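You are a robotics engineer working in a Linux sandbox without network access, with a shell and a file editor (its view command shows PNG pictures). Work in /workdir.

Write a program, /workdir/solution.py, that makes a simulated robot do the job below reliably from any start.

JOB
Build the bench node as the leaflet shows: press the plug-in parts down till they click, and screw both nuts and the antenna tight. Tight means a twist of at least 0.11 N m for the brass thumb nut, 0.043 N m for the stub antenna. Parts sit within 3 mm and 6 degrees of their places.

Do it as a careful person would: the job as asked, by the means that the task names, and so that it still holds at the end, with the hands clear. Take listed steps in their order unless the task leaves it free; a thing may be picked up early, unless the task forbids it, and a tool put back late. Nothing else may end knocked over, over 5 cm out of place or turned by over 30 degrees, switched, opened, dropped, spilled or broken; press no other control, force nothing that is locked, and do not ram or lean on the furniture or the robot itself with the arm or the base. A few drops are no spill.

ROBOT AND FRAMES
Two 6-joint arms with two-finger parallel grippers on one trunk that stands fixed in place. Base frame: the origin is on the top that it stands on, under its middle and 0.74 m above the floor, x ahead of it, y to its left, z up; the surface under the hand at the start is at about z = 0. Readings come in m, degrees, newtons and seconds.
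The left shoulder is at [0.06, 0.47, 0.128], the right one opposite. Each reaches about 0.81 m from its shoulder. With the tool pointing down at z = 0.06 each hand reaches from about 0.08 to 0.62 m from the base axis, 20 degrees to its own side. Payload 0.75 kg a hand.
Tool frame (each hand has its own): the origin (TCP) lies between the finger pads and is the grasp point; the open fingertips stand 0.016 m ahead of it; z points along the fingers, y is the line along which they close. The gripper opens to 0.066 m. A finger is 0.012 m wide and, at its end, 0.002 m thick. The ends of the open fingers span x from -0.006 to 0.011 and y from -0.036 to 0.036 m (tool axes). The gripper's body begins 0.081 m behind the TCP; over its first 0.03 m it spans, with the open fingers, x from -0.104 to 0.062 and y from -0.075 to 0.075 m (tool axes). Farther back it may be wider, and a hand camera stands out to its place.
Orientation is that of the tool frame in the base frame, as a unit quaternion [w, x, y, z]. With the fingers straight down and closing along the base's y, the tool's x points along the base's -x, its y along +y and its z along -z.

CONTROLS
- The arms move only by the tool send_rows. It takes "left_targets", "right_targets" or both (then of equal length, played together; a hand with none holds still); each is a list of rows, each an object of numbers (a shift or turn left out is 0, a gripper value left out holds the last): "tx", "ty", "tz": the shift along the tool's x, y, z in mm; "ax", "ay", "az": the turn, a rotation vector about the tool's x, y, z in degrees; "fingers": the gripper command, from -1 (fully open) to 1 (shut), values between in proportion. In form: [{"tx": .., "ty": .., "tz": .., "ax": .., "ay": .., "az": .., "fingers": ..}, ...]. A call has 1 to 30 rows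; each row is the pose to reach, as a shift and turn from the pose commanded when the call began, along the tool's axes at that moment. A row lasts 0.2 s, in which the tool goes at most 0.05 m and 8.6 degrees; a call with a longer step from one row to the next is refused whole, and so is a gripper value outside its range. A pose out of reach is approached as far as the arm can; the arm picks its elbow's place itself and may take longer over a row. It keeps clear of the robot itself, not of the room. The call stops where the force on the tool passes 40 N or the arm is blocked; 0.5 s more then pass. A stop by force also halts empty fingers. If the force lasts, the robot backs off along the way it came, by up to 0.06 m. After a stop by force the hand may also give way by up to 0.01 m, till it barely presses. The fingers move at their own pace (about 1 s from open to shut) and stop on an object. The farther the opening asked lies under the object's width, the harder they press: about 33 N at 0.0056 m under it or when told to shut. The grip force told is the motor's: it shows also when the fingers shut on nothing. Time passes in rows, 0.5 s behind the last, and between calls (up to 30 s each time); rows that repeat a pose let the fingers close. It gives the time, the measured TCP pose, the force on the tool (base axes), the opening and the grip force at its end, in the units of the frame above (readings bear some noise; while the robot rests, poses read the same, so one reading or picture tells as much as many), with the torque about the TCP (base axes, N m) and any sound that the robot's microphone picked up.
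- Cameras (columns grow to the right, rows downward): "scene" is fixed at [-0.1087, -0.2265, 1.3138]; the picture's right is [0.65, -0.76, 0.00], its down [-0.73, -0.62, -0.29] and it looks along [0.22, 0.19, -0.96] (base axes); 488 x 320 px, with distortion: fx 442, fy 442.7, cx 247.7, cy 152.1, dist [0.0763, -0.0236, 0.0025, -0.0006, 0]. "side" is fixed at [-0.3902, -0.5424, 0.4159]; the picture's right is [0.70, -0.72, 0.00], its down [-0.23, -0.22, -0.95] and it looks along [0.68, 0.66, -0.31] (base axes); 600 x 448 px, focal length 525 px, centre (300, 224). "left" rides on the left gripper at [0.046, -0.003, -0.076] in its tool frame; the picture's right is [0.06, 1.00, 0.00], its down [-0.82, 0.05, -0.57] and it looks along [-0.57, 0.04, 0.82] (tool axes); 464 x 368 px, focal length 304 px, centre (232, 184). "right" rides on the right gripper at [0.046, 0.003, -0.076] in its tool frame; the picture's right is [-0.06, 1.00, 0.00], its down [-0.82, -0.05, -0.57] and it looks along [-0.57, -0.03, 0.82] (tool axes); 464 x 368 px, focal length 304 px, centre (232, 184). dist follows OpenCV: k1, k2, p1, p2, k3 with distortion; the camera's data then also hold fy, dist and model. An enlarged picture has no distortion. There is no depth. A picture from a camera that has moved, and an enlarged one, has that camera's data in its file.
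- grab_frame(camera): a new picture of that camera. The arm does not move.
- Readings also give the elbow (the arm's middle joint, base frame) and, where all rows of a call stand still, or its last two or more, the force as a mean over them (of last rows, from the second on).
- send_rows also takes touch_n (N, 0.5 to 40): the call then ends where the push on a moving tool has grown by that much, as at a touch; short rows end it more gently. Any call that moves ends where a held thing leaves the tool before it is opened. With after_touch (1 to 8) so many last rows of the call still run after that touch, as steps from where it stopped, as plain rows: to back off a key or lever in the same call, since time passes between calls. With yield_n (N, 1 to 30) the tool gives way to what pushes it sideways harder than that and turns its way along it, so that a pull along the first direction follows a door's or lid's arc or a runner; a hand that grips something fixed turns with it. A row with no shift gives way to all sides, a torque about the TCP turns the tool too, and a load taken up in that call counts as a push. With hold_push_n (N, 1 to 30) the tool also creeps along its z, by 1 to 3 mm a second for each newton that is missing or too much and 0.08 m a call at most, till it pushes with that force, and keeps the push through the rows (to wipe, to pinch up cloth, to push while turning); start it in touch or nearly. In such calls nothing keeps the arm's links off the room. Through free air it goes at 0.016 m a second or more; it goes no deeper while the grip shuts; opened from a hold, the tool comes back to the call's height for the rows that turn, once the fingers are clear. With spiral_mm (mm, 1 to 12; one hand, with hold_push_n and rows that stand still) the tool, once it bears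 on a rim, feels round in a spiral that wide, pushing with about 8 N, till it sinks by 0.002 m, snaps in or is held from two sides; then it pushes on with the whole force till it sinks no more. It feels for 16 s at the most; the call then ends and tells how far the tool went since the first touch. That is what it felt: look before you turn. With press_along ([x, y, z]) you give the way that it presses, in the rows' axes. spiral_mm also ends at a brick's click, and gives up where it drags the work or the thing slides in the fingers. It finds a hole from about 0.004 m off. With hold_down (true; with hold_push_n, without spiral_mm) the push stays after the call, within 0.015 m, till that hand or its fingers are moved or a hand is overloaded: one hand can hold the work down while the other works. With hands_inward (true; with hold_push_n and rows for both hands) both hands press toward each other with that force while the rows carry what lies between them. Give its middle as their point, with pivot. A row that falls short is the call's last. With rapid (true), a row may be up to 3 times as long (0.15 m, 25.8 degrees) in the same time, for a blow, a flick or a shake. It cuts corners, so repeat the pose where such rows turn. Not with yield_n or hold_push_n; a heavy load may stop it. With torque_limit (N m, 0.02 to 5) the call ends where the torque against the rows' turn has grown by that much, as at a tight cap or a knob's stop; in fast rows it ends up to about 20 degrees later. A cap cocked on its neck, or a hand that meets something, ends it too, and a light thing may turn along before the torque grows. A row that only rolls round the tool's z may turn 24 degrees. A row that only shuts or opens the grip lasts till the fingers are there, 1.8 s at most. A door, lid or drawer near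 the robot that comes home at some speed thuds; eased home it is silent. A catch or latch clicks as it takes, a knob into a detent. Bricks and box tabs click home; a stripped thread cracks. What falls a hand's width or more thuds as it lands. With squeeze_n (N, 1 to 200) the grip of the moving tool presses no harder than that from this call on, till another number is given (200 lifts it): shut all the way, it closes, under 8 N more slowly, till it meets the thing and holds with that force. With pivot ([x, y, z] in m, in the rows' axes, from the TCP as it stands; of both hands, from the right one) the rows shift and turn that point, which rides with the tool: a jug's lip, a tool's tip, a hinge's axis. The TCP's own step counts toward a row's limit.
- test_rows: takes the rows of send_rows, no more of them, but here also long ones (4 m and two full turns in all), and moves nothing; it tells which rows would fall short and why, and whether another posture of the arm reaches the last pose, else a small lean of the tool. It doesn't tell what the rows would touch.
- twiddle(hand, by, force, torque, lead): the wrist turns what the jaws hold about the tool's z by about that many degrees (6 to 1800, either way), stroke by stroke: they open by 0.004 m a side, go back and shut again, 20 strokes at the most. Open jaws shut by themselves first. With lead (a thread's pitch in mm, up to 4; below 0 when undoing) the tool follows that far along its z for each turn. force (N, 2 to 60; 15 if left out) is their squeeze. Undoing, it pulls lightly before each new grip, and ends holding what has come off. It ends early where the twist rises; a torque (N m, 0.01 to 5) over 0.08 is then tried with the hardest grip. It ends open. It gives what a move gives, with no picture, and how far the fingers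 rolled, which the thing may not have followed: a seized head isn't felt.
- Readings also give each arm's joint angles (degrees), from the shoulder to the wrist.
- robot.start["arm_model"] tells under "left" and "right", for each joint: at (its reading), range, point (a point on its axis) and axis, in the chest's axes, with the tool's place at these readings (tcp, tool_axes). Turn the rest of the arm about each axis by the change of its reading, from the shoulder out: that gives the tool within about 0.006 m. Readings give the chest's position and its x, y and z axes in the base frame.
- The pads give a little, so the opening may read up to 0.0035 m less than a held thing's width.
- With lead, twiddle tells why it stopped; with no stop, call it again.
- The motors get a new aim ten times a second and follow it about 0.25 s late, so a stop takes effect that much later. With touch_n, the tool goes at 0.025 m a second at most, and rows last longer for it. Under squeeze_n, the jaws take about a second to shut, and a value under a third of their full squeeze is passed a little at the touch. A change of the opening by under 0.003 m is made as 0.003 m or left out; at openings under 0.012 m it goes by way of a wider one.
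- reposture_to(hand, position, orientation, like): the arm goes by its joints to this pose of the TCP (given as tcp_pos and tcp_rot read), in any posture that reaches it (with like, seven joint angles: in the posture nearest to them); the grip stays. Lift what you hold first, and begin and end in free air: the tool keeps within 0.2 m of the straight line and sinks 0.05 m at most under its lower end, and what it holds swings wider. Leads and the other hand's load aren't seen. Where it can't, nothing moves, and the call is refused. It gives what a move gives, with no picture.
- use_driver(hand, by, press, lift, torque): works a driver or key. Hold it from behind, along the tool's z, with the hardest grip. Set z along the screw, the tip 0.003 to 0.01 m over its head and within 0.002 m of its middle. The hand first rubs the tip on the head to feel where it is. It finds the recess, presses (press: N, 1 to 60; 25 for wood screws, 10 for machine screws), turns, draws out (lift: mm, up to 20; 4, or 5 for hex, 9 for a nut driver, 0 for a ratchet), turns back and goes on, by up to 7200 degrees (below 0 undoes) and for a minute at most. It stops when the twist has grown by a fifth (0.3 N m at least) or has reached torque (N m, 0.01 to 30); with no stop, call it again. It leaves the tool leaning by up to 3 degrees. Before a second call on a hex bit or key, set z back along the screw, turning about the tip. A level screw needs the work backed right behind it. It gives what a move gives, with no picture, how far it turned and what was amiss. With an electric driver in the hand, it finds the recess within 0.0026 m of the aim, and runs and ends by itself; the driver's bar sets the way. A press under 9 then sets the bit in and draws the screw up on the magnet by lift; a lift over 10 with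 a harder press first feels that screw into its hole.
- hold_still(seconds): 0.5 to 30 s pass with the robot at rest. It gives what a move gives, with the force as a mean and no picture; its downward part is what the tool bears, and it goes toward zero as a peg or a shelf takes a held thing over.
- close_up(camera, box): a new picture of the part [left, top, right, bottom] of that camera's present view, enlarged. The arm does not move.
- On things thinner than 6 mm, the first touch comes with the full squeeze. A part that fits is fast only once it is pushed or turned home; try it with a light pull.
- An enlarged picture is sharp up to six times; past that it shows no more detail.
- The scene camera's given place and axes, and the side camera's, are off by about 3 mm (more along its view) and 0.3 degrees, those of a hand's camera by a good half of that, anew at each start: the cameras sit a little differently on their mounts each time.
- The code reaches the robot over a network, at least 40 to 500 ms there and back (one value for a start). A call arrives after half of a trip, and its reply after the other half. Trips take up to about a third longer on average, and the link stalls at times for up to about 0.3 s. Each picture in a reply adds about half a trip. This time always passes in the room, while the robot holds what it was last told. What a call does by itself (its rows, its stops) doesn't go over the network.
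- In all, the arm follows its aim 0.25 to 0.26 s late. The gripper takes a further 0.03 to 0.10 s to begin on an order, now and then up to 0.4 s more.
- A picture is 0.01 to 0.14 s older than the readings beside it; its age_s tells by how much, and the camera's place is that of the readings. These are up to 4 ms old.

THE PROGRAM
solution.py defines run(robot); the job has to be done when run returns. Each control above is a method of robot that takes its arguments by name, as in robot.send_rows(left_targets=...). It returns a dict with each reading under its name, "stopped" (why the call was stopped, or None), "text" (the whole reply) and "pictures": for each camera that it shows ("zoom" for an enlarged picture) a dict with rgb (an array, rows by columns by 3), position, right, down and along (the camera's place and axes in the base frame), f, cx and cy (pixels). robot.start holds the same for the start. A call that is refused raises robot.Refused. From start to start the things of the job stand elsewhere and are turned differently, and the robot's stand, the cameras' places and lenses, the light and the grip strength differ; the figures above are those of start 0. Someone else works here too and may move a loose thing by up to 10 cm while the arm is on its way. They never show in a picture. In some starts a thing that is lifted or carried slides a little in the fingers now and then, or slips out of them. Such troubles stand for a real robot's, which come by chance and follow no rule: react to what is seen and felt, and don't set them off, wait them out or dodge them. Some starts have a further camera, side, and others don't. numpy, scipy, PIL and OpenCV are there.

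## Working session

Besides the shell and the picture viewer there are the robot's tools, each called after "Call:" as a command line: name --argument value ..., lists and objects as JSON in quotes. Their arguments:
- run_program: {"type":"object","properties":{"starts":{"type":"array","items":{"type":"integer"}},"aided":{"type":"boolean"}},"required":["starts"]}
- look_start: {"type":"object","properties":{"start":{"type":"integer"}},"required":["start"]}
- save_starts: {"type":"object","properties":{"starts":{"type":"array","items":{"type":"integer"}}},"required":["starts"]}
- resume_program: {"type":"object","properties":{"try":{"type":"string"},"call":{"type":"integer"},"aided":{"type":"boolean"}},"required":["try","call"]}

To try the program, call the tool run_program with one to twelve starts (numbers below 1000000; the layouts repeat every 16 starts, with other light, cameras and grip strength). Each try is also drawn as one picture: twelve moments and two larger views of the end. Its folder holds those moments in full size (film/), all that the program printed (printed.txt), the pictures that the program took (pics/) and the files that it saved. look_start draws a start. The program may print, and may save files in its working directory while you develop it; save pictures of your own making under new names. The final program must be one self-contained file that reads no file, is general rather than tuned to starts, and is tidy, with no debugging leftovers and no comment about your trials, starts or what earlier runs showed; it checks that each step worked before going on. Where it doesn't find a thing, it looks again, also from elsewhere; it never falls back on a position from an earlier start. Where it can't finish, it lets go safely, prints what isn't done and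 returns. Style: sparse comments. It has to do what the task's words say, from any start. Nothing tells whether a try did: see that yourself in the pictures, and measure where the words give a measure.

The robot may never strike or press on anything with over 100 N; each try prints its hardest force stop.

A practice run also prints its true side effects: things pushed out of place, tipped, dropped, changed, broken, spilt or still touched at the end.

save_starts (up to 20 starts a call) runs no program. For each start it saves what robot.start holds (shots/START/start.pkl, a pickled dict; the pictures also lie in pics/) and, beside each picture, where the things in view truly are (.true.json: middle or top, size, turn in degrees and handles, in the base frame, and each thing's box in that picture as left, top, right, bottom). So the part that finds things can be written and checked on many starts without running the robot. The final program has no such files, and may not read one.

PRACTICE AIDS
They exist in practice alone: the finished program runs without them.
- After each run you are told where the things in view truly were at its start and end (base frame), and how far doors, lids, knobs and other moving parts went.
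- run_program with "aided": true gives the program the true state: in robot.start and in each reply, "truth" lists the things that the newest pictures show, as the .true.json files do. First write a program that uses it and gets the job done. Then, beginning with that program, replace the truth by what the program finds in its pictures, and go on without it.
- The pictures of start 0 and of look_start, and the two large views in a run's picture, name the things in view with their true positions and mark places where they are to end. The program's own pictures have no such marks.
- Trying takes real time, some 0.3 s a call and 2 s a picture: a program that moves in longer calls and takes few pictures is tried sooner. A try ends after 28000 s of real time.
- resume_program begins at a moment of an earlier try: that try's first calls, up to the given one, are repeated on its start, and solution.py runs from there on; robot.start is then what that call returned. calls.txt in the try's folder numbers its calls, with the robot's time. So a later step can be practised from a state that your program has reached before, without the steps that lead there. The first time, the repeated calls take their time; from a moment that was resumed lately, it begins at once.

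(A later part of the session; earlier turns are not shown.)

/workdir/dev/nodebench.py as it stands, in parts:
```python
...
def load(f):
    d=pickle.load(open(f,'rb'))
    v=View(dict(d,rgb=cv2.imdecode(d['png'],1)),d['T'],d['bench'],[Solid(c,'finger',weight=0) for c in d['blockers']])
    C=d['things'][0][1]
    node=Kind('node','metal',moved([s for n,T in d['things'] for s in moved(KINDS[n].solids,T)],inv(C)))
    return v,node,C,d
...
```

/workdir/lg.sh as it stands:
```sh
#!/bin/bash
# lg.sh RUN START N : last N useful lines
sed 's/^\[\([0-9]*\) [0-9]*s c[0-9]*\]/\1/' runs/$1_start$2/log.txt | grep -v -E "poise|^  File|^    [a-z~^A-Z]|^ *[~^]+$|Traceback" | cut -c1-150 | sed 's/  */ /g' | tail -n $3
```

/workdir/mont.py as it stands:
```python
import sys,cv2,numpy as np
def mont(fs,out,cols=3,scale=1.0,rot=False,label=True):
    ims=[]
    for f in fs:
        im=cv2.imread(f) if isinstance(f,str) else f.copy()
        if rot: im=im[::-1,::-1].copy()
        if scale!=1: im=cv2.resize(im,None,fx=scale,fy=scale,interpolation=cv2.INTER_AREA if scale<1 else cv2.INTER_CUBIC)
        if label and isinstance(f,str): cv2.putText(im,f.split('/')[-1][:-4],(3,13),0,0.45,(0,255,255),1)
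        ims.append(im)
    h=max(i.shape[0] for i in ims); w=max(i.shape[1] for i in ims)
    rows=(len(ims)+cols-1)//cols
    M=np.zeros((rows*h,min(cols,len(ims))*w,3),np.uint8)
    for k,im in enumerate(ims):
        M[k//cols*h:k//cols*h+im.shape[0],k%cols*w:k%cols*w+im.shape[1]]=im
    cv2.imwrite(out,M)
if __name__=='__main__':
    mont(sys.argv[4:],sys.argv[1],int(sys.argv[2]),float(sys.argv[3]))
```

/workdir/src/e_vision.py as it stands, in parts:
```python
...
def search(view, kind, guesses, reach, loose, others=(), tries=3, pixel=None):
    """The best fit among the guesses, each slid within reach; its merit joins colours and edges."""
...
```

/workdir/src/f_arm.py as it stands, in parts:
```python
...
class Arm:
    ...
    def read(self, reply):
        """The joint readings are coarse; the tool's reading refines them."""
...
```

Call:
run_program --starts '[0,2,4,6,9,10]' --aided true

```text
start 0: the program ran to its end; ended at 1334 s after 676 calls; force stops 0; side effects: nd radio is still touched; picture: runs/023_start0/film.png
truly, at the start (base frame, m): node chassis middle [0.186, 0.263, 0.021], turned 28.0 degrees; computer board middle [0.255, 0.019, 0.031], turned -84.0 degrees; controller board middle [0.345, 0.203, 0.008], turned -153.0 degrees; nylon spacer middle [0.194, -0.054, 0.01], turned -73.0 degrees; nylon spacer middle [0.262, 0.125, 0.01], turned -107.0 degrees; chip cooler middle [0.442, 0.116, 0.008], turned -161.0 degrees; brass thumb nut middle [0.257, -0.292, 0.008], turned 80.0 degrees; brass thumb nut middle [0.358, -0.102, 0.016], turned -81.0 degrees; four-pole plug middle [0.315, -0.246, 0.006], turned -124.0 degrees; three-pole plug middle [0.174, 0.061, 0.006], turned 102.0 degrees; radio module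 middle [0.423, -0.058, 0.01], turned 108.0 degrees; clip-in fan middle [0.271, -0.121, 0.01], turned 102.0 degrees; stub antenna middle [0.348, -0.184, 0.033], turned 88.0 degrees; board rest middle [0.335, 0.08, 0.011], turned -90.0 degrees; peg block middle [0.35, -0.106, 0.008], turned -92.0 degrees; board rest middle [0.255, 0.024, 0.011], turned -84.0 degrees
truly, at the end (base frame, m): node chassis middle [0.176, 0.269, 0.021], turned 13.0 degrees; computer board middle [0.176, 0.27, 0.022], turned 13.0 degrees; controller board middle [0.175, 0.269, 0.032], turned 14.0 degrees; nylon spacer middle [0.137, 0.238, 0.025], turned -53.0 degrees; nylon spacer middle [0.193, 0.251, 0.025], turned 35.0 degrees; chip cooler middle [0.161, 0.264, 0.024], turned 13.0 degrees; brass thumb nut middle [0.137, 0.238, 0.044], turned -87.0 degrees; brass thumb nut middle [0.193, 0.251, 0.044], turned -155.0 degrees; four-pole plug middle [0.215, 0.292, 0.047], turned 14.0 degrees; three-pole plug middle [0.222, 0.265, 0.047], turned 13.0 degrees; radio module middle [0.424, -0.058, 0.044], turned 108.0 degrees; clip-in fan middle [0.271, -0.121, 0.01], turned 102.0 degrees; stub antenna middle [0.348, -0.184, 0.033], turned 88.0 degrees; peg block middle [0.35, -0.106, 0.008], turned -92.0 degrees; board rest middle [0.335, 0.08, 0.011], turned -90.0 degrees; bench node leaflet middle [0.586, -0.101, 0.133], turned -93.0 degrees

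start 2: the program ran to its end; ended at 1739 s after 909 calls; force stops 0; side effects: none; picture: runs/023_start2/film.png
truly, at the start (base frame, m): node chassis middle [0.254, -0.03, 0.021], turned -99.0 degrees; computer board middle [0.257, 0.151, 0.031], turned -85.0 degrees; controller board middle [0.44, 0.207, 0.008], turned 61.0 degrees; nylon spacer middle [0.471, -0.045, 0.01], turned 163.0 degrees; nylon spacer middle [0.245, -0.164, 0.01], turned 32.0 degrees; chip cooler middle [0.064, 0.083, 0.008], turned 137.0 degrees; brass thumb nut middle [0.123, -0.09, 0.008], turned 107.0 degrees; brass thumb nut middle [0.373, -0.2, 0.008], turned 78.0 degrees; four-pole plug middle [0.309, -0.225, 0.006], turned -33.0 degrees; three-pole plug middle [0.137, -0.036, 0.006], turned 127.0 degrees; radio module middle [0.258, -0.261, 0.01], turned -112.0 degrees; clip-in fan middle [0.197, -0.153, 0.01], turned 166.0 degrees; stub antenna middle [0.379, -0.112, 0.033], turned 102.0 degrees; board rest middle [0.335, 0.13, 0.011], turned -90.0 degrees; peg block middle [0.363, -0.036, 0.008], turned -78.0 degrees; board rest middle [0.256, 0.157, 0.011], turned -85.0 degrees
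truly, at the end (base frame, m): node chassis middle [0.239, -0.049, 0.021], turned -89.0 degrees; computer board middle [0.238, -0.049, 0.022], turned -89.0 degrees; controller board middle [0.238, -0.048, 0.032], turned -89.0 degrees; nylon spacer middle [0.216, -0.004, 0.025], turned 88.0 degrees; nylon spacer middle [0.217, -0.062, 0.025], turned -142.0 degrees; chip cooler middle [0.236, -0.032, 0.024], turned -89.0 degrees; brass thumb nut middle [0.216, -0.004, 0.044], turned 174.0 degrees; brass thumb nut middle [0.217, -0.062, 0.044], turned -161.0 degrees; four-pole plug middle [0.24, -0.145, 0.006], turned -148.0 degrees; three-pole plug middle [0.224, -0.092, 0.047], turned -89.0 degrees; radio module middle [0.251, -0.067, 0.046], turned -89.0 degrees; clip-in fan middle [0.243, -0.033, 0.046], turned -89.0 degrees; stub antenna middle [0.257, -0.003, 0.066], turned -148.0 degrees; peg block middle [0.363, -0.036, 0.008], turned -78.0 degrees; locking bar middle [0.315, 0.43, 0.006], turned -90.0 degrees; board rest middle [0.335, 0.13, 0.011], turned -90.0 degrees

start 4: the program ran to its end; ended at 316 s after 123 calls; force stops 0; side effects: nd cooler is still touched; picture: runs/023_start4/film.png
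truly, at the start (base frame, m): node chassis middle [0.222, -0.076, 0.021], turned -179.0 degrees; computer board middle [0.239, 0.109, 0.031], turned -109.0 degrees; controller board middle [0.438, 0.095, 0.008], turned 115.0 degrees; nylon spacer middle [0.191, -0.228, 0.01], turned -79.0 degrees; nylon spacer middle [0.261, -0.339, 0.01], turned 33.0 degrees; chip cooler middle [0.456, -0.005, 0.008], turned -7.0 degrees; brass thumb nut middle [0.392, -0.211, 0.008], turned -33.0 degrees; brass thumb nut middle [0.236, -0.239, 0.008], turned -118.0 degrees; four-pole plug middle [0.078, 0.019, 0.006], turned -65.0 degrees; three-pole plug middle [0.096, -0.057, 0.006], turned 90.0 degrees; radio module middle [0.236, -0.196, 0.01], turned 19.0 degrees; clip-in fan middle [0.07, -0.195, 0.01], turned 45.0 degrees; stub antenna middle [0.327, -0.2, 0.033], turned 88.0 degrees; grey fuse carrier middle [0.275, 0.52, 0.013], turned -84.0 degrees; locking bar middle [0.315, 0.38, 0.006], turned -90.0 degrees; knurled nut middle [0.235, 0.444, 0.019], turned 90.0 degrees
truly, at the end (base frame, m): node chassis middle [0.222, -0.076, 0.021], turned -179.0 degrees; computer board middle [0.221, -0.077, 0.022], turned -179.0 degrees; controller board middle [0.438, 0.095, 0.008], turned 115.0 degrees; nylon spacer middle [0.191, -0.228, 0.01], turned -79.0 degrees; nylon spacer middle [0.261, -0.339, 0.01], turned 33.0 degrees; chip cooler middle [0.455, -0.006, 0.043], turned -7.0 degrees; brass thumb nut middle [0.392, -0.211, 0.008], turned -33.0 degrees; brass thumb nut middle [0.236, -0.239, 0.008], turned -118.0 degrees; four-pole plug middle [0.078, 0.019, 0.006], turned -65.0 degrees; three-pole plug middle [0.096, -0.057, 0.006], turned 90.0 degrees; radio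 module middle [0.236, -0.196, 0.01], turned 19.0 degrees; clip-in fan middle [0.07, -0.195, 0.01], turned 45.0 degrees; stub antenna middle [0.327, -0.2, 0.033], turned 88.0 degrees; board rest middle [0.335, 0.08, 0.011], turned -90.0 degrees; peg block middle [0.329, -0.122, 0.008], turned -92.0 degrees; knurled nut middle [0.235, 0.444, 0.019], turned 90.0 degrees

start 6: the program ran to its end; ended at 184 s after 77 calls; force stops 0; side effects: none; picture: runs/023_start6/film.png
truly, at the start (base frame, m): node chassis middle [0.212, -0.133, 0.021], turned 166.0 degrees; computer board middle [0.234, 0.035, 0.031], turned -110.0 degrees; controller board middle [0.412, 0.086, 0.008], turned -105.0 degrees; nylon spacer middle [0.403, -0.058, 0.01], turned -76.0 degrees; nylon spacer middle [0.336, 0.128, 0.01], turned -73.0 degrees; chip cooler middle [0.471, -0.096, 0.008], turned 102.0 degrees; brass thumb nut middle [0.18, -0.254, 0.008], turned -148.0 degrees; brass thumb nut middle [0.102, -0.039, 0.008], turned -7.0 degrees; four-pole plug middle [0.367, -0.417, 0.006], turned 6.0 degrees; three-pole plug middle [0.403, -0.094, 0.006], turned -9.0 degrees; radio module middle [0.376, -0.335, 0.01], turned -172.0 degrees; clip-in fan middle [0.116, -0.309, 0.01], turned 110.0 degrees; stub antenna middle [0.336, -0.236, 0.033], turned 93.0 degrees; board rest middle [0.335, 0.03, 0.011], turned -90.0 degrees; board rest middle [0.236, 0.04, 0.011], turned -110.0 degrees; peg block middle [0.332, -0.158, 0.008], turned -87.0 degrees
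truly, at the end (base frame, m): node chassis middle [0.212, -0.133, 0.021], turned 166.0 degrees; computer board middle [0.22, 0.0, 0.033], turned -110.0 degrees; controller board middle [0.412, 0.086, 0.008], turned -105.0 degrees; nylon spacer middle [0.403, -0.058, 0.01], turned -76.0 degrees; nylon spacer middle [0.336, 0.128, 0.01], turned -73.0 degrees; chip cooler middle [0.471, -0.096, 0.008], turned 102.0 degrees; brass thumb nut middle [0.18, -0.254, 0.008], turned -148.0 degrees; brass thumb nut middle [0.102, -0.039, 0.008], turned -7.0 degrees; four-pole plug middle [0.367, -0.417, 0.006], turned 6.0 degrees; three-pole plug middle [0.403, -0.094, 0.006], turned -9.0 degrees; radio module middle [0.376, -0.335, 0.01], turned -172.0 degrees; clip-in fan middle [0.116, -0.309, 0.01], turned 110.0 degrees; stub antenna middle [0.336, -0.236, 0.033], turned 93.0 degrees; board rest middle [0.236, 0.04, 0.011], turned -110.0 degrees; board rest middle [0.335, 0.03, 0.011], turned -90.0 degrees; peg block middle [0.332, -0.158, 0.008], turned -87.0 degrees

start 9: the program ran to its end; ended at 1222 s after 604 calls; force stops 0; side effects: nd three is still touched; picture: runs/023_start9/film.png
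truly, at the start (base frame, m): node chassis middle [0.259, -0.049, 0.021], turned -89.0 degrees; computer board middle [0.222, 0.173, 0.031], turned -124.0 degrees; controller board middle [0.435, 0.232, 0.008], turned -77.0 degrees; nylon spacer middle [0.259, -0.202, 0.01], turned -37.0 degrees; nylon spacer middle [0.442, -0.148, 0.01], turned 82.0 degrees; chip cooler middle [0.405, -0.023, 0.008], turned -171.0 degrees; brass thumb nut middle [0.255, 0.074, 0.008], turned 175.0 degrees; brass thumb nut middle [0.167, -0.196, 0.008], turned 116.0 degrees; four-pole plug middle [0.331, -0.21, 0.006], turned 65.0 degrees; three-pole plug middle [0.14, -0.073, 0.006], turned 102.0 degrees; radio module middle [0.181, -0.064, 0.01], turned 26.0 degrees; clip-in fan middle [0.396, -0.258, 0.01], turned 19.0 degrees; stub antenna middle [0.339, -0.15, 0.033], turned 90.0 degrees; peg block middle [0.34, -0.072, 0.008], turned -90.0 degrees; board rest middle [0.335, 0.13, 0.011], turned -90.0 degrees; board rest middle [0.225, 0.178, 0.011], turned -124.0 degrees
truly, at the end (base frame, m): node chassis middle [0.251, -0.049, 0.021], turned -84.0 degrees; computer board middle [0.251, -0.05, 0.022], turned -84.0 degrees; controller board middle [0.252, -0.049, 0.032], turned -84.0 degrees; nylon spacer middle [0.225, -0.007, 0.025], turned -63.0 degrees; nylon spacer middle [0.231, -0.064, 0.025], turned 88.0 degrees; chip cooler middle [0.247, -0.034, 0.024], turned -84.0 degrees; brass thumb nut middle [0.225, -0.007, 0.044], turned 53.0 degrees; brass thumb nut middle [0.231, -0.065, 0.044], turned 9.0 degrees; four-pole plug middle [0.331, -0.21, 0.006], turned 65.0 degrees; three-pole plug middle [0.242, -0.093, 0.059], turned -84.0 degrees; radio module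 middle [0.181, -0.064, 0.01], turned 26.0 degrees; clip-in fan middle [0.396, -0.258, 0.01], turned 19.0 degrees; stub antenna middle [0.339, -0.15, 0.033], turned 90.0 degrees; peg block middle [0.34, -0.072, 0.008], turned -90.0 degrees; knurled nut middle [0.235, 0.446, 0.019], turned 90.0 degrees; knurled nut middle [0.235, 0.494, 0.019], turned 90.0 degrees

start 10: the program ran to its end; ended at 1277 s after 675 calls; force stops 0; side effects: nd three is still touched; picture: runs/023_start10/film.png
truly, at the start (base frame, m): node chassis middle [0.394, -0.318, 0.021], turned 109.0 degrees; computer board middle [0.172, 0.019, 0.031], turned -71.0 degrees; controller board middle [0.452, 0.018, 0.008], turned -99.0 degrees; nylon spacer middle [0.343, -0.09, 0.018], turned -134.0 degrees; nylon spacer middle [0.181, -0.285, 0.01], turned 160.0 degrees; chip cooler middle [0.262, -0.107, 0.008], turned 47.0 degrees; brass thumb nut middle [0.298, 0.232, 0.008], turned 142.0 degrees; brass thumb nut middle [0.206, -0.153, 0.008], turned 85.0 degrees; four-pole plug middle [0.149, -0.076, 0.006], turned 59.0 degrees; three-pole plug middle [0.451, -0.179, 0.006], turned -8.0 degrees; radio module middle [0.281, -0.379, 0.01], turned -50.0 degrees; clip-in fan middle [0.073, -0.298, 0.01], turned 104.0 degrees; stub antenna middle [0.332, -0.177, 0.033], turned 90.0 degrees; board rest middle [0.335, 0.08, 0.011], turned -90.0 degrees; board rest middle [0.17, 0.024, 0.011], turned -71.0 degrees; peg block middle [0.331, -0.099, 0.008], turned -90.0 degrees
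truly, at the end (base frame, m): node chassis middle [0.387, -0.321, 0.021], turned 100.0 degrees; computer board middle [0.387, -0.321, 0.022], turned 100.0 degrees; controller board middle [0.387, -0.321, 0.032], turned 100.0 degrees; nylon spacer middle [0.417, -0.362, 0.025], turned 126.0 degrees; nylon spacer middle [0.406, -0.304, 0.025], turned 69.0 degrees; chip cooler middle [0.392, -0.337, 0.024], turned 100.0 degrees; brass thumb nut middle [0.416, -0.361, 0.044], turned 134.0 degrees; brass thumb nut middle [0.406, -0.304, 0.044], turned 120.0 degrees; four-pole plug middle [0.149, -0.076, 0.006], turned 59.0 degrees; three-pole plug middle [0.397, -0.276, 0.06], turned 100.0 degrees; radio module middle [0.281, -0.379, 0.01], turned -50.0 degrees; clip-in fan middle [0.073, -0.298, 0.01], turned 104.0 degrees; stub antenna middle [0.332, -0.177, 0.033], turned 90.0 degrees; knurled nut middle [0.235, 0.444, 0.019], turned 90.0 degrees; knurled nut middle [0.235, 0.396, 0.019], turned 90.0 degrees; grey fuse carrier middle [0.275, 0.52, 0.013], turned -84.0 degrees
```

```bash
cd /workdir && for s in 0 2; do echo "--- $s"; ./lg.sh 023 $s 2000 | grep -E "=====|stroke|reply|height|width" | sed -n '/nut/,$p' | cut -c1-130 | awk '/three-pole/{p=1} /antenna/{p=0} !p' | head -95 | tail -$((s==0?45:0)); done; ./lg.sh 023 2 2000 | sed -n '/===== antenna/,$p' | grep -E "stroke|reply|height|width" | cut -c1-130
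```

```text
--- 0
337 width 18.50
339 reply send_rows stopped in row 5 (left hand): the torque grew by the amount asked; the commanded pose is now the measured one
339 stroke limit 0.12 turned 12.39 stopped True raw -0.171 [-0.29 -0. -0.25] 17.40 [0. 0.4 0.6]
343 #104 height nut sup 0.67 len 80 d [-0.03 0.31 -1.15] [-0.46 0.06 0. ]
353 ===== nut
408 stroke limit 0.06 turned 310.38 stopped False raw 0.021 [-4.39 -2.11 3.86] 17.40 [-3.9 -3.2 0.6]
412 #120 height nut sup 0.92 len 78 d [ 0.61 -0.5 5.04] [ 0.15 0.3 -0.02]
416 width 18.80
419 stroke limit 0.06 turned 340.42 stopped False raw -0.017 [ 0.18 -0.16 4.31] 18.80 [ 1.3 -1.3 6.1]
423 #122 height nut sup 0.95 len 80 d [ 0.48 -0.42 4.32] [-0.12 0.19 0. ]
424 width 17.40
427 stroke limit 0.06 turned 339.21 stopped False raw 0.086 [0.18 0.04 3.43] 17.40 [ 1.2 -0.7 6. ]
431 #124 height nut sup 0.95 len 80 d [ 0.42 -0.37 3.47] [-0.24 0.09 0.06]
432 width 18.80
435 stroke limit 0.06 turned 340.02 stopped False raw 0.049 [ 0.34 -0.19 2.38] 18.80 [ 1.3 -3.6 3.2]
439 #126 height nut sup 0.94 len 80 d [ 0.44 -0.39 2.66] [-0.13 0.09 0.01]
440 width 17.60
443 stroke limit 0.06 turned 339.33 stopped False raw 0.048 [ 0.06 -0.31 1.81] 17.40 [ 0.1 -0.8 7.5]
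447 #128 height nut sup 0.95 len 80 d [ 0.42 -0.33 1.89] [-0.08 0.18 0.04]
448 width 18.80
451 stroke limit 0.06 turned 339.41 stopped False raw 0.022 [-0.17 0.17 0.82] 18.80 [ 1.3 -0.6 1.6]
455 #130 height nut sup 0.91 len 79 d [ 0.44 -0.34 1.16] [-0. 0.14 -0.04]
456 width 17.60
459 stroke limit 0.06 turned 339.21 stopped False raw 0.087 [0.26 0.15 0.17] 17.40 [ 1.8 -1.7 4. ]
463 #132 height nut sup 0.93 len 79 d [ 0.39 -0.35 0.38] [-0.09 0.17 0.03]
467 width 18.80
469 reply send_rows stopped in row 3 (left hand): the torque grew by the amount asked; the commanded pose is now the measured one
469 stroke limit 0.06 turned 16.51 stopped True raw -0.129 [-0.04 0.09 0.16] 18.80 [ 1.4 -0.8 4.1]
472 #134 height nut sup 0.86 len 79 d [ 0.07 0.43 -0.4 ] [-0.6 0.11 0.02]
473 width 18.50
475 reply send_rows stopped in row 3 (left hand): the torque grew by the amount asked; the commanded pose is now the measured one
475 stroke limit 0.09 turned 1.11 stopped True raw 0.025 [-0. 0.12 -0.45] 17.90 [-1.4 -0.3 -0.3]
478 #136 height nut sup 0.88 len 79 d [ 0.1 0.52 -0.13] [-0.72 0.15 -0.01]
479 width 18.20
481 reply send_rows stopped in row 3 (left hand): the torque grew by the amount asked; the commanded pose is now the measured one
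481 stroke limit 0.09 turned 8.89 stopped True raw 0.049 [-0.06 -0.02 -0.37] 17.90 [-0.6 1.2 3.7]
484 #138 height nut sup 0.87 len 79 d [ 0.08 0.53 -0.13] [-0.71 0.12 0.03]
485 width 17.60
487 reply send_rows stopped in row 3 (left hand): the torque grew by the amount asked; the commanded pose is now the measured one
487 stroke limit 0.12 turned 3.52 stopped True raw -0.239 [-0.04 -0.03 -0.16] 17.40 [ 0.5 -2.4 2. ]
490 #140 height nut sup 0.86 len 79 d [ 0.08 0.51 -0.17] [-0.73 0.12 0.02]
491 width 17.60
493 reply send_rows stopped in row 3 (left hand): the torque grew by the amount asked; the commanded pose is now the measured one
493 stroke limit 0.12 turned 5.41 stopped True raw -0.223 [-0.19 0.24 -0.24] 17.40 [ 0.8 -3.1 2. ]
497 #142 height nut sup 0.83 len 76 d [0.05 0.61 0.58] [-0.73 -0.02 0. ]
--- 2
765 stroke limit 0.02 turned 311.59 stopped False raw 0.010 [1.13 0.11 2.09] 10.40 [-1.2 -2.6 4.5]
769 #216 height antenna sup 0.79 len 47 d [-0.09 -0.11 4.91] [-0.02 0.32 0. ]
773 width 10.00
776 stroke limit 0.02 turned 338.67 stopped False raw 0.005 [-0.13 -0.33 3.98] 10.00 [ 1. -0.7 3.4]
780 #218 height antenna sup 0.90 len 47 d [-0.05 -0.28 2.95] [-0.27 -0.67 0.02]
781 width 10.00
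784 stroke limit 0.02 turned 339.81 stopped False raw 0.029 [-0.13 -0.39 1.93] 10.00 [-0.2 -1.8 5.6]
788 #220 height antenna sup 0.77 len 47 d [-0.17 -0.16 4.06] [-0.15 0.64 0.01]
789 width 10.00
791 reply send_rows stopped in row 7 (right hand): the torque grew by the amount asked; the commanded pose is now the measured one
791 stroke limit 0.02 turned 75.90 stopped True raw -0.060 [0.95 0.08 3.83] 10.00 [0. 1.9 0.3]
794 #222 height antenna sup 0.83 len 48 d [-0.04 -0.09 3.11] [-0.19 0.26 -0.01]
795 width 10.00
797 reply send_rows stopped in row 2 (right hand): the torque grew by the amount asked; the commanded pose is now the measured one
797 stroke limit 0.02 turned 3.37 stopped True raw -0.085 [-0.11 -0.11 3.18] 10.00 [1.2 3. 1.4]
800 #224 height antenna sup 0.88 len 47 d [-0.05 -0.29 2.16] [-0.16 -0.64 -0. ]
802 width 10.00
804 reply send_rows stopped in row 2 (right hand): the torque grew by the amount asked; the commanded pose is now the measured one
804 stroke limit 0.02 turned 1.80 stopped True raw -0.044 [0. 0.04 2.09] 10.00 [0.5 1.8 2.4]
807 #226 height antenna sup 0.80 len 44 d [ 0.05 -0.31 1.87] [-0.51 -0.74 -0.01]
809 width 10.00
811 reply send_rows stopped in row 2 (right hand): the torque grew by the amount asked; the commanded pose is now the measured one
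811 stroke limit 0.02 turned 2.18 stopped True raw -0.078 [-0.01 -0.05 1.92] 10.00 [0.8 1.4 2. ]
814 #228 height antenna sup 0.74 len 47 d [-0. 0.03 2.89] [-0.07 0.13 -0. ]
815 width 10.00
817 reply send_rows stopped in row 3 (right hand): the torque grew by the amount asked; the commanded pose is now the measured one
817 stroke limit 0.02 turned 4.52 stopped True raw -0.059 [0.17 0.51 2.58] 10.00 [0.6 2.2 3. ]
820 #230 height antenna sup 0.77 len 44 d [ 0.1 -0.17 1.79] [-0.17 -0.95 0.01]
822 width 10.00
824 reply send_rows stopped in row 2 (right hand): the torque grew by the amount asked; the commanded pose is now the measured one
824 stroke limit 0.02 turned 2.92 stopped True raw -0.097 [0.07 0.14 1.78] 10.00 [1.1 1.2 2.4]
827 #232 height antenna sup 0.61 len 46 d [-0.37 -0.1 0.73] [0.52 0.95 0.01]
831 width 10.20
833 reply send_rows stopped in row 3 (right hand): the torque grew by the amount asked; the commanded pose is now the measured one
833 stroke limit 0.03 turned 2.48 stopped True raw -0.100 [ 0.05 -0.11 0.69] 10.20 [1.7 2.1 2.2]
836 #234 height antenna sup 0.63 len 50 d [-0.06 0.04 0.5 ] [ 0.66 0.12 -0. ]
838 width 10.20
840 reply send_rows stopped in row 3 (right hand): the torque grew by the amount asked; the commanded pose is now the measured one
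840 stroke limit 0.03 turned 2.01 stopped True raw -0.121 [-0.05 0.13 0.55] 10.20 [ 0.6 1.4 -0.8]
843 #236 height antenna sup 0.46 len 50 d [-0.14 0. 0.57] [0.52 0.36 0. ]
847 width 10.50
849 reply send_rows stopped in row 3 (right hand): the torque grew by the amount asked; the commanded pose is now the measured one
849 stroke limit 0.04 turned 2.31 stopped True raw -0.041 [-0.32 0.05 -0.14] 10.50 [0.7 1.9 2. ]
852 #238 height antenna sup 0.60 len 49 d [-0.19 0.04 0.78] [0.74 0.62 0. ]
859 width 10.50
861 reply send_rows stopped in row 3 (right hand): the torque grew by the amount asked; the commanded pose is now the measured one
861 stroke limit 0.04 turned 1.82 stopped True raw -0.078 [ 0.04 -0.1 0.67] 10.50 [1.6 2.9 2.6]
864 #240 height antenna sup 0.70 len 45 d [-0.32 -0.07 0.82] [0.49 0.99 0.01]
865 width 10.50
867 reply send_rows stopped in row 3 (right hand): the torque grew by the amount asked; the commanded pose is now the measured one
867 stroke limit 0.06 turned 2.88 stopped True raw -0.084 [0.06 0.11 0.66] 10.50 [0.7 1.2 1.9]
870 #242 height antenna sup 0.57 len 50 d [-0.01 -0.07 0.29] [ 0.19 -0.71 -0. ]
871 width 10.50
873 reply send_rows stopped in row 3 (right hand): the torque grew by the amount asked; the commanded pose is now the measured one
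873 stroke limit 0.08 turned 4.27 stopped True raw -0.105 [-0.07 0.01 0.06] 10.50 [0.7 2.6 1.2]
876 #244 height antenna sup 0.52 len 49 d [-0.17 -0.04 0.61] [0.4 0.31 0. ]
883 width 10.20
885 reply send_rows stopped in row 3 (right hand): the torque grew by the amount asked; the commanded pose is now the measured one
885 stroke limit 0.10 turned 11.94 stopped True raw -0.110 [-0.65 0.97 0.67] 10.40 [1.4 0.5 2.3]
888 #246 height antenna sup 0.53 len 49 d [-0.02 0. 0.57] [ 0.62 -0.22 -0. ]
893 width 10.50
895 reply send_rows stopped in row 15 (right hand): the torque grew by the amount asked; the commanded pose is now the measured on
895 stroke limit 0.13 turned 70.40 stopped True raw -0.062 [ 1.38 2.96 -0.27] 10.40 [-0.2 2. 3.2]
899 #248 height antenna sup 0.75 len 44 d [0.05 0.04 0.83] [0.87 0.01 0.01]
```

```bash
cd /workdir && for s in 0 4 6 9 10; do echo "--- $s"; ./lg.sh 023 $s $((s==9||s==10?22:7)); done
```

```text
--- 0
668 #185 check radio sup 0.97 len 127 d [ 7.76 -2.8 -3.44] [-0.08 0.3 -0.57]
670 #186 check radio sup 0.91 len 117 d [ 0.05 -0.26 -0.02] [-0.67 -0.04 0.08]
673 pick miss [ 0.08 -1.45 4.06] force [-0.7 -0.1 1.6]
674 gripped radio 22.70 24 32.80 force [-0.42 0.47 2.79] moved [-0.01 -1.52 4.33]
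676 #187 hold radio sup 0.87 len 143 d [-0.75 -0.06 0.61] [0.38 0.8 0.16]
<run_path>.Trouble: the radio sits badly in the fingers

--- 4
114 #27 check cooler sup 0.94 len 232 d [ 4.12 -1.56 -1.49] [ 0.02 -0.28 -0.23]
116 #28 check cooler sup 0.87 len 266 d [-0.23 0.01 -0.42] [-0.41 0.61 0.06]
120 pick miss [1.05 0.29 3.2 ] force [-6.9 -9.8 -0.5]
121 gripped cooler 19.20 20 29.50 force [-5.41 -7.67 0.27] moved [0.96 0.1 3.16]
123 #29 hold cooler sup 0.84 len 246 d [0.05 0.02 0.29] [ 0.35 -0.07 0.09]
<run_path>.Trouble: the cooler sits badly in the fingers

--- 6
69 #21 check computer board sup 0.78 len 768 d [-0.08 0.25 -0.06] [ 0.08 -0.04 -0.01]
73 pick miss [ 0.45 1.22 -0.04] force [-1.9 -7.5 0.3]
74 gripped computer board 57.20 58 32.10 force [-1.05 -3.23 1.91] moved [ 0.38 1.17 -0.05]
76 #22 hold computer board sup 0.79 len 755 d [-0.13 -0.08 0.39] [-0.16 -0.02 0.12]
77 reply send_rows stopped in row 7 (right hand): the held thing left the tool; the commanded pose is now the measured one
<run_path>.Trouble: stopped in row 7 (right hand): the held thing left the tool; the commanded pose is now the measured one

--- 9
587 dip [-0.42 -0.15 0.19] [-2.6 -5.2 2.9]
588 dip [-0.1 -0.11 -1.2 ] [-1.1 -2.2 6.5]
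589 dip [-0.14 -0.09 -1.27] [-0.6 -1.3 7.6]
590 #161 hold three-pole plug sup 0.81 len 83 d [-0.08 -0.01 0.16] [-0.02 -0.21 -0.02]
590 #162 check node sup 0.84 len 851 d [ 0.09 -0.09 0.27] [-0.01 -0.04 0.06]
590 dipped [-0.24 -0.08 -1.71] [-0.6 -1.3 7.6]
593 hover [0.5 0.75] [-0.08 1.56 4.6 ] [ 0.45 -0.46 -0.19] [ 2.3 3.7 -2. ]
594 dip [ 1.53 -0.06 -0.88] [-1.7 -2.2 1.7]
595 dip [-0.05 -0.31 -0.56] [0.2 1.5 4.1]
596 dip [-0.01 -0.35 -1.46] [0.6 0.2 5.9]
597 #163 hold three-pole plug sup 0.86 len 83 d [-0.01 -0.02 0.01] [-0.1 0.02 0. ]
597 #164 check node sup 0.84 len 873 d [-0.14 -0.19 0.1 ] [ 0. -0.09 -0.04]
597 dipped [-0.17 -0.13 -1.55] [0.6 0.2 5.9]
599 hover [0.5 0.75] [-0.2 0.87 2.48] [ 0.25 -0.19 -0.26] [-2.5 -4.4 0.1]
600 dip [-0.53 0.37 0.37] [-4. -4.4 4.9]
601 dip [-0.43 0.25 -1.47] [-3.4 -4. 4.3]
602 dip [-0.47 0.28 -1.69] [-3.4 -2.7 4.6]
603 #165 hold three-pole plug sup 0.85 len 83 d [ 0.05 -0.04 -0.06] [-0.04 0.21 0.03]
603 #166 check node sup 0.85 len 861 d [ 0.32 0.27 -0.3 ] [ 0.07 0.08 -0.05]
603 dipped [-0.21 -0.13 -1.28] [-3.4 -2.7 4.6]
<run_path>.Trouble: the three-pole plug found no way into its seat

--- 10
656 dip [ 0.22 -0.23 -1.15] [-5.7 -3. 4. ]
657 dip [ 0.2 -0.34 -1.43] [-2.2 -1.3 8.1]
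658 dip [ 0.16 -0.27 -1.54] [-4.3 -1.7 6. ]
659 #167 hold three-pole plug sup 0.88 len 83 d [-0.06 0. 0.03] [-0.01 -0.02 -0.02]
659 #168 check node sup 0.74 len 639 d [ 0.11 0.12 -0.15] [ 0.04 -0.05 -0.18]
659 dipped [ 0.18 -0.01 -1.46] [-4.3 -1.7 6. ]
663 hover [-1. 0.] [-0.93 -0.91 4.84] [ 0.29 -0.12 -0.25] [ 2.3 1.5 -1.3]
664 dip [-1.99 0.09 -0.02] [-1.5 -0.9 3.2]
665 dip [-1.96 0.11 -0.09] [-1.6 -1.4 8.6]
666 dip [-1.96 0.11 -0.09] [-0.1 -1.2 9.2]
667 #169 hold three-pole plug sup 0.78 len 83 d [-0.04 -0. 0.01] [-0.09 -0.23 -0. ]
667 #170 check node sup 0.73 len 608 d [-0.05 0.1 0.03] [-0.03 0.18 -0.03]
667 dipped [-1.98 0.17 -0.09] [-0.1 -1.2 9.2]
670 hover [-0.75 -0.25] [-0.49 -0.59 3.66] [ 0.62 -0.02 -0.22] [-3.8 -2.6 -0.2]
671 dip [-0.12 0.1 0.75] [-3. -0.1 0.3]
672 dip [ 0.04 0.04 -1.32] [-4.8 -2.2 4.7]
673 dip [ 0.04 -0.04 -1.53] [-1.7 0.3 7.4]
674 #171 hold three-pole plug sup 0.88 len 83 d [ 0.04 0.01 -0.03] [-0.01 0.13 0.04]
674 #172 check node sup 0.74 len 638 d [ 0.09 -0.19 0.02] [-0.02 -0.17 -0.07]
674 dipped [ 0.19 0.04 -1.54] [-1.7 0.3 7.4]
<run_path>.Trouble: the three-pole plug found no way into its seat
```

```bash
cd /workdir && python3 - <<'E'
import glob,re,numpy as np
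for f in sorted(glob.glob('runs/02[0-3]_start*/log.txt')):
    L=open(f).read().split('\n'); out=[]
    for i,l in enumerate(L):
        m=re.search(r'\[(\d+) (\d+)s.*#(\d+) hold (.*) sup ([\d.]+) len \d+ d \[(.*)\] \[(.*)\]',l)
        if m:
            d=np.array(m[6].split(),float); r=np.array(m[7].split(),float)
            if np.abs(d).max()>1.8 or abs(r[1])>4: out.append(f"{m[2]}s #{m[3]} {m[4][:8]} s{m[5]} {d.round(1)} {r[1]:.0f}")
        if 'left the tool' in l: out.append('DROP '+l[:14])
    if out: print(f.split('/')[1],'; '.join(out))
E
./lg.sh 023 2 2000 | sed -n '/===== four/,/===== radio/p' | grep -v -E "hover|dip |put " | cut -c1-110 | tail -32
```

```text
021_start1 271s #23 computer s0.75 [-1.1  0.   0.7] 8; 358s #37 cooler s0.85 [0.  0.  4.8] 0; DROP [419 785s c14]; DROP <run_path>.Tro
021_start10 DROP [394 681s c13]; DROP <run_path>.Tro
021_start11 257s #22 chassis s0.62 [-0.  -0.6  2.5] -1; 887s #116 nut s0.94 [-0.7 -0.   3.3] 2; DROP [711 1384s c21; DROP <run_path>.Tro
021_start13 396s #38 cooler s0.80 [ 4.1 -0.   1.1] -1
021_start15 228s #21 chassis s0.62 [ 1.9 -0.1 -2. ] -9; DROP [143 277s c8] ; DROP <run_path>.Tro
021_start3 426s #41 cooler s0.79 [-0.4 -0.1 -2. ] 0
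021_start5 DROP [510 901s c15]; DROP <run_path>.Tro
022_start0 DROP [75 175s c7]  ; DROP <run_path>.Tro
022_start10 DROP [437 725s c19]; DROP <run_path>.Tro
022_start4 DROP [443 870s c20]; DROP <run_path>.Tro
022_start9 DROP [392 683s c17]; DROP <run_path>.Tro
023_start0 1224s #172 four-pol s0.78 [-0.8  0.   2.4] 2; 1274s #179 four-pol s0.75 [-1.1  0.   1. ] -5
023_start10 1138s #150 three-po s0.84 [-0.9  0.1  2.2] 2
023_start2 1111s #151 three-po s0.85 [-0.2 -0.1  1.9] 4; 1247s #172 four-pol s0.70 [-3.  -0.   3.7] -6; 1258s #176 four-pol s0.62 [ 4.4  0.  -0. ] -5; 1346s #187 radio s0.71 [ 1.6 -0.  -3. ] 1
023_start6 DROP [77 184s c7]  ; DROP <run_path>.Tro
023_start9 269s #31 cooler s0.89 [ 0.2 -0.1  2. ] -0
602 gripped four-pole plug 21.10 21.60 25.20 force [-2.23 -4.03 0.43] moved [-0.54 -0.74 -0.05]
604 #166 hold four-pole plug sup 0.62 len 170 d [-0.11 0.01 0.38] [-0.18 0.31 0.12]
607 #167 hold four-pole plug sup 0.80 len 171 d [-0.47 -0.08 1.51] [0.62 0.83 0.04]
615 #168 check four-pole plug sup 0.92 len 160 d [ 0.16 1.87 -1.68] [0.51 0.04 0.37]
615 plan four-pole plug right final True cost 0.00 0.00 lean 0.51 w 12
617 #169 check four-pole plug sup 0.82 len 95 d [-0.15 -0.85 0.57] [-0.11 0.41 -0.34]
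619 #170 check four-pole plug sup 0.74 len 97 d [ 0.68 0.19 -1.5 ] [-0.31 0.39 0.11]
622 pick miss [-1.2 0.27 -0.24] force [-3.3 -1.9 0.4]
623 gripped four-pole plug 10.90 12 25.30 force [-3.6 -2.34 0.14] moved [-1.1 0.31 0.09]
625 #171 hold four-pole plug sup 0.82 len 97 d [ 0.32 -0.03 -1.1 ] [-0.21 1.18 0.1 ]
628 #172 hold four-pole plug sup 0.70 len 95 d [-3.02 -0.05 3.7 ] [-0.04 -6.29 -0.05]
628 #173 check node sup 0.73 len 1058 d [ 0.36 -0.3 0.17] [-0.18 -0.3 0.12]
631 #174 hold four-pole plug sup 0.64 len 95 d [ 0.17 0. -0.1 ] [ 0.03 0.54 -0.04]
631 #175 check node sup 0.72 len 909 d [-0.18 -0.03 -0.04] [ 0.12 0.01 -0.05]
634 #176 hold four-pole plug sup 0.62 len 89 d [ 4.42 0.03 -0.01] [ 0.07 -5.1 0.17]
634 #177 check node sup 0.74 len 862 d [ 0.16 -0.32 0.06] [ 0.04 -0.05 -0.09]
634 dipped [ 0.25 2.89 -2.99] [-0.3 -1.3 1.1]
635 lowered [0.74 3.11 2.23] [-2.3 -2.8 7.7]
636 push 8 [0.74 3.16 2.17] [ 0.12 1.51 11.41]
637 push 14 [0.69 3.07 2.08] [ 1.16 2.87 16.46]
638 push 20 [0.79 2.85 1.89] [ 2.35 4.44 20.95]
639 push 26 [0.56 2.44 1.5 ] [ 2.86 6.85 23.72]
640 push 32 [ 0.17 -0.55 -2.96] [ 4.51 12.18 18.4 ]
645 #178 check node sup 0.76 len 1280 d [-0.16 0.02 0.29] [-0.25 0.14 0.05]
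645 #179 height four-pole plug sup 0.66 len 80 d [0.47 0.35 1.64] [-0.16 0.41 -0.44]
645 left at 1.64
652 push 15 [-0.75 1.82 15.07] [ 1.5 1.36 16.41]
653 push 23 [-0.7 1.84 14.85] [ 3.98 5.93 23.71]
654 push 28 [-0.34 1.77 14.85] [ 3.87 7.57 29.25]
655 push 31 [ 4.86 5.05 12.06] [ 6.97 4.11 29.07]
658 checkpoint 9 call 658
658 ===== radio
```

```bash
cd /workdir && ./lg.sh 023 2 2000 | sed -n '/===== three/,/===== four/p;/===== radio/,/stroke/p' | grep -E "=====|plan|dipped|lowered|push|reply|left at|pick miss" | cut -c1-110; grep -B12 "pick miss" runs/023_start4/log.txt | tail -9 | cut -c1-120; tail -9 runs/023_start4/trace.txt | cut -c1-190 | sed 's/  */ /g'
```

```text
540 ===== three-pole plug
540 plan three-pole plug right final False cost 0.51 3.42 lean 30.12 w 16.60
549 pick miss [0.21 1.45 0.69] force [ 1.3 -2.9 8.8]
563 plan three-pole plug right final True cost 0.00 0.00 lean 0.58 w 12
570 pick miss [-0.38 0.08 0.26] force [-3. -2.4 0.7]
583 dipped [ 0. -0.89 -1.94] [-0.3 -0.7 5.3]
584 lowered [-0.31 -1.07 3.97] [-0.5 -2. 7.9]
585 push 8 [-0.35 -1.04 3.93] [ 0.27 1.55 10.78]
586 push 14 [-0.23 -0.97 3.24] [1.94 3.18 9.81]
587 push 20 [-0.16 -0.92 2.09] [ 2.52 5.56 13.59]
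588 reply send_rows heard: snap
588 push 26 [ 0.17 -0.76 -1.22] [ 4.66 8.34 22.38]
593 left at -0.67
594 ===== four-pole plug
658 ===== radio
658 plan radio right final True cost 0.00 0.03 lean 0.00 w 16
666 pick miss [0.52 0.18 0.91] force [-1.4 -1.4 1.2]
684 dipped [ 0.66 1.98 -0.71] [-1.3 -5.4 -0.8]
689 dipped [-0.01 1.42 -2.25] [-1.2 -2.8 2.2]
690 lowered [-0.18 1.57 2.2 ] [-1.9 -5.6 6.2]
691 push 8 [-0.07 1.55 2.25] [1.08 1.09 7.38]
692 reply send_rows heard: snap
692 push 14 [0.3 1.72 1.2 ] [ 0.95 2.35 10.34]
697 left at 0.96
698 ===== fan
698 plan fan right final True cost 0.00 0.00 lean 0.13 w 36
706 pick miss [-0.2 0.75 0.22] force [-1.4 -1.8 0.5]
720 dipped [-0.26 0.65 -3.55] [-1.7 -1.1 2.5]
721 lowered [-0.48 0.65 1.41] [-1.7 -1.5 3.8]
722 push 8 [-0.58 0.61 1.22] [-0.05 -0.13 6.96]
723 push 14 [-0.65 0.5 0.95] [ 0.07 0.05 14.16]
724 reply send_rows heard: snap
724 push 20 [-0.08 0.41 0.02] [ 1.8 2.59 18.98]
729 left at 0.57
730 ===== antenna
730 plan antenna right final True cost 0.00 0.04 lean 0.00 w 10.80
739 pick miss [ 0.2 -0.44 0.78] force [-1.6 -1.9 0.4]
757 dipped [-1.45 -0.15 -0.3 ] [-0.8 -1.9 5. ]
763 dipped [-0.12 -0.45 -2.5 ] [-0.9 -1.7 1. ]
[110 285s c7] checkpoint 1 call 110
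[110 285s c7] ===== cooler
[110 285s c7] plan cooler right final True cost 0.19 0.67 lean 15.00 w 20
[114 300s c8] #27 check cooler sup 0.94 len 232 d [ 4.12 -1.56 -1.49] [ 0.02 -0.28 -0.23]
[116 302s c8] #28 check cooler sup 0.87 len 266 d [-0.23  0.01 -0.42] [-0.41  0.61  0.06]
[117 305s c8]    poise 0 [-0.71 -2.33] 5.07 0.14
[118 307s c8]    poise 1 [-1.1  -0.32] 2.73 0.21
[119 309s c8]    poise 2 [-0.13 -0.18] 2.89 0.30
[120 311s c8] pick miss [1.05 0.29 3.2 ] force [-6.9 -9.8 -0.5]
107 l d [ 0.02 -1. -6.71 0. 7.7 -0.01] way [ 0 -1 -1 0 1 0] err [-0. 0.19 -0.48 0.26 0.12 0.09] mm [ 1.22 -0.72 0.56] st [ 0.01 -0.77 0.19 0.15 -0.46 -0.02 1.25 0.93 1.
111 l d [ 65.92 -73.73 80.32 -0.13 -6.02 87.23] way [ 1 -1 1 -1 -1 1] err [-0.49 -0.73 0.26 -0.05 -0.57 -0.4 ] mm [-0.06 -2.26 1.68] st [ 0.25 -0.2 -0.02 0.23 -0.14 0.1 1.24 0.
113 r d [ 48.29 74.93 -79.38 -13.39 -2.3 -103.55] way [ 1 1 -1 -1 -1 -1] err [ 0.13 -0.13 0.98 -0. -0.48 0.33] mm [-2.03 -0.47 -4.02] st [ 0.07 0.01 -0.58 0.14 0.28 -0.09 0.
115 r d [-1.11 2.39 0.36 -0.28 -3.37 -0.17] way [-1 1 1 -1 -1 -1] err [ 0.05 0.21 0.12 0.05 0.45 -0.11] mm [-1.95 -1.58 -3.1 ] st [ 0.04 -0.11 -0.67 0.08 0. -0.02 0.97 0.83 1.
117 r d [-0.49 1.95 -2.16 0.29 -0.01 -0.54] way [-1 1 -1 1 0 -1] err [ 0.09 0.49 -1.1 -0.05 0.04 0.14] mm [1.26 3.09 1.07] st [-0.01 -0.25 -0.31 0.01 -0.02 -0.11 1.03 0.81 0.85 
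118 r d [-0.07 -0.25 0.79 0. 0. 0. ] way [-1 -1 1 0 0 0] err [-0.13 0.15 -0.21 0.18 -0.12 -0.4 ] mm [ 1.07 0.27 -0.48] st [ 0.03 -0.29 -0.28 0.01 -0.02 -0.11 0.96 0.85 0.
119 r d [ 0.07 -0.22 0.34 0. 0. 0. ] way [ 1 -1 1 0 0 0] err [-0.01 0.2 -0.34 0.03 0.2 0.19] mm [ 0.09 0.13 -0.31] st [ 0.03 -0.32 -0.24 0.02 -0.01 -0.1 0.96 0.87 1.
120 r d [0. 0.25 0. 0. 0. 0. ] way [0 1 0 0 0 0] err [ 0.03 0.22 0.18 0.09 -0.01 -0.21] mm [-1.2 -0.49 -3.4 ] st [ 0.03 -0.32 -0.24 0.02 -0.01 -0.1 0.96 0.87 1.1 1.38 1.
122 r d [-0. -0.46 -6.75 0.21 7.03 -1.63] way [ 0 1 -1 1 1 -1] err [ 0.01 0.45 0.24 0.06 -0.03 0.05] mm [-1.09 -0.93 -6.15] st [ 0.04 -0.41 -0.29 0.01 -0. -0.11 0.96 0.84 1.
```

```bash
cd /workdir && d=runs/023_start2/dbg; python3 mont.py /tmp/m.png 4 0.8 $d/170_*.jpg $d/171_*.jpg $d/172_*.jpg $d/174_*.jpg $d/176_*.jpg $d/179_*.jpg $d/187_*.jpg $d/166_*.jpg runs/023_start9/dbg/165_*.jpg runs/023_start10/dbg/171_*.jpg $d/220_*.jpg $d/244_*.jpg
```

```text
(no output)
```

View /tmp/m.png

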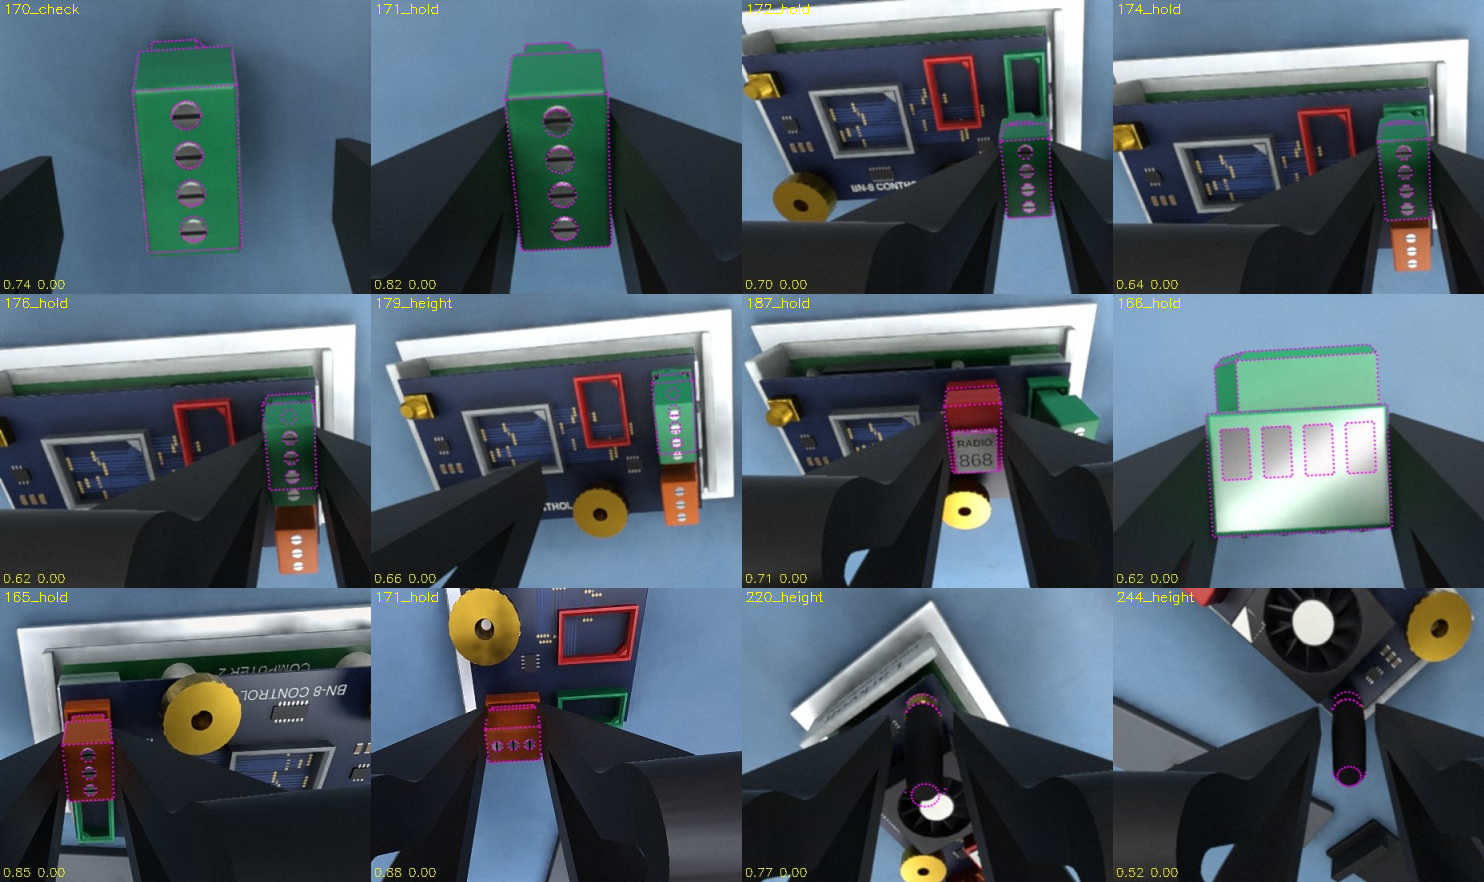

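```bash
cd /workdir
ls runs/019_start3 runs/021_start12 | head -40; python3 - <<'E'
import pickle,cv2,glob,numpy as np
ims=[]
for f in sorted(glob.glob('runs/021_start12/view_cal*.pkl'))[:4]+sorted(glob.glob('runs/021_start14/view_cal*.pkl'))[:2]:
    d=pickle.load(open(f,'rb')); ims.append(cv2.resize(d['rgb'][...,::-1],None,fx=.62,fy=.62,interpolation=cv2.INTER_AREA))
cv2.imwrite('/tmp/m.png',np.vstack([np.hstack(ims[:3]),np.hstack(ims[3:6])]))
E
for d in runs/019_start* runs/021_start*; do echo -n "$d:$(ls $d | grep -c view_cal) "; done
```

```text
runs/019_start3:
calls.txt
dbg
film
film.png
log.txt
pics
printed.txt
solution.py
state_0.pkl
state_1.pkl
state_2.pkl
state_3.pkl
state_4.pkl
state_5.pkl
trace.txt
truth.pkl
view_cal0.pkl
view_cal1.pkl
view_cal2.pkl
view_cal3.pkl
view_cal4.pkl
view_cal5.pkl
view_cal6.pkl
view_cal7.pkl
view_raw0.pkl
view_raw1.pkl

runs/021_start12:
calls.txt
dbg
film
film.png
log.txt
nodes
pics
printed.txt
solution.py
state_0.pkl
state_1.pkl
runs/019_start0:8 runs/019_start1:8 runs/019_start10:9 runs/019_start14:10 runs/019_start2:9 runs/019_start3:8 runs/019_start4:10 runs/019_start5:9 runs/019_start6:8 runs/019_start7:9 runs/019_start8:8 runs/019_start9:10 runs/021_start1:9 runs/021_start10:9 runs/021_start11:8 runs/021_start12:9 runs/021_start13:10 runs/021_start14:9 runs/021_start15:9 runs/021_start2:9 runs/021_start3:8 runs/021_start5:9 runs/021_start6:8 runs/021_start8:8 
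```

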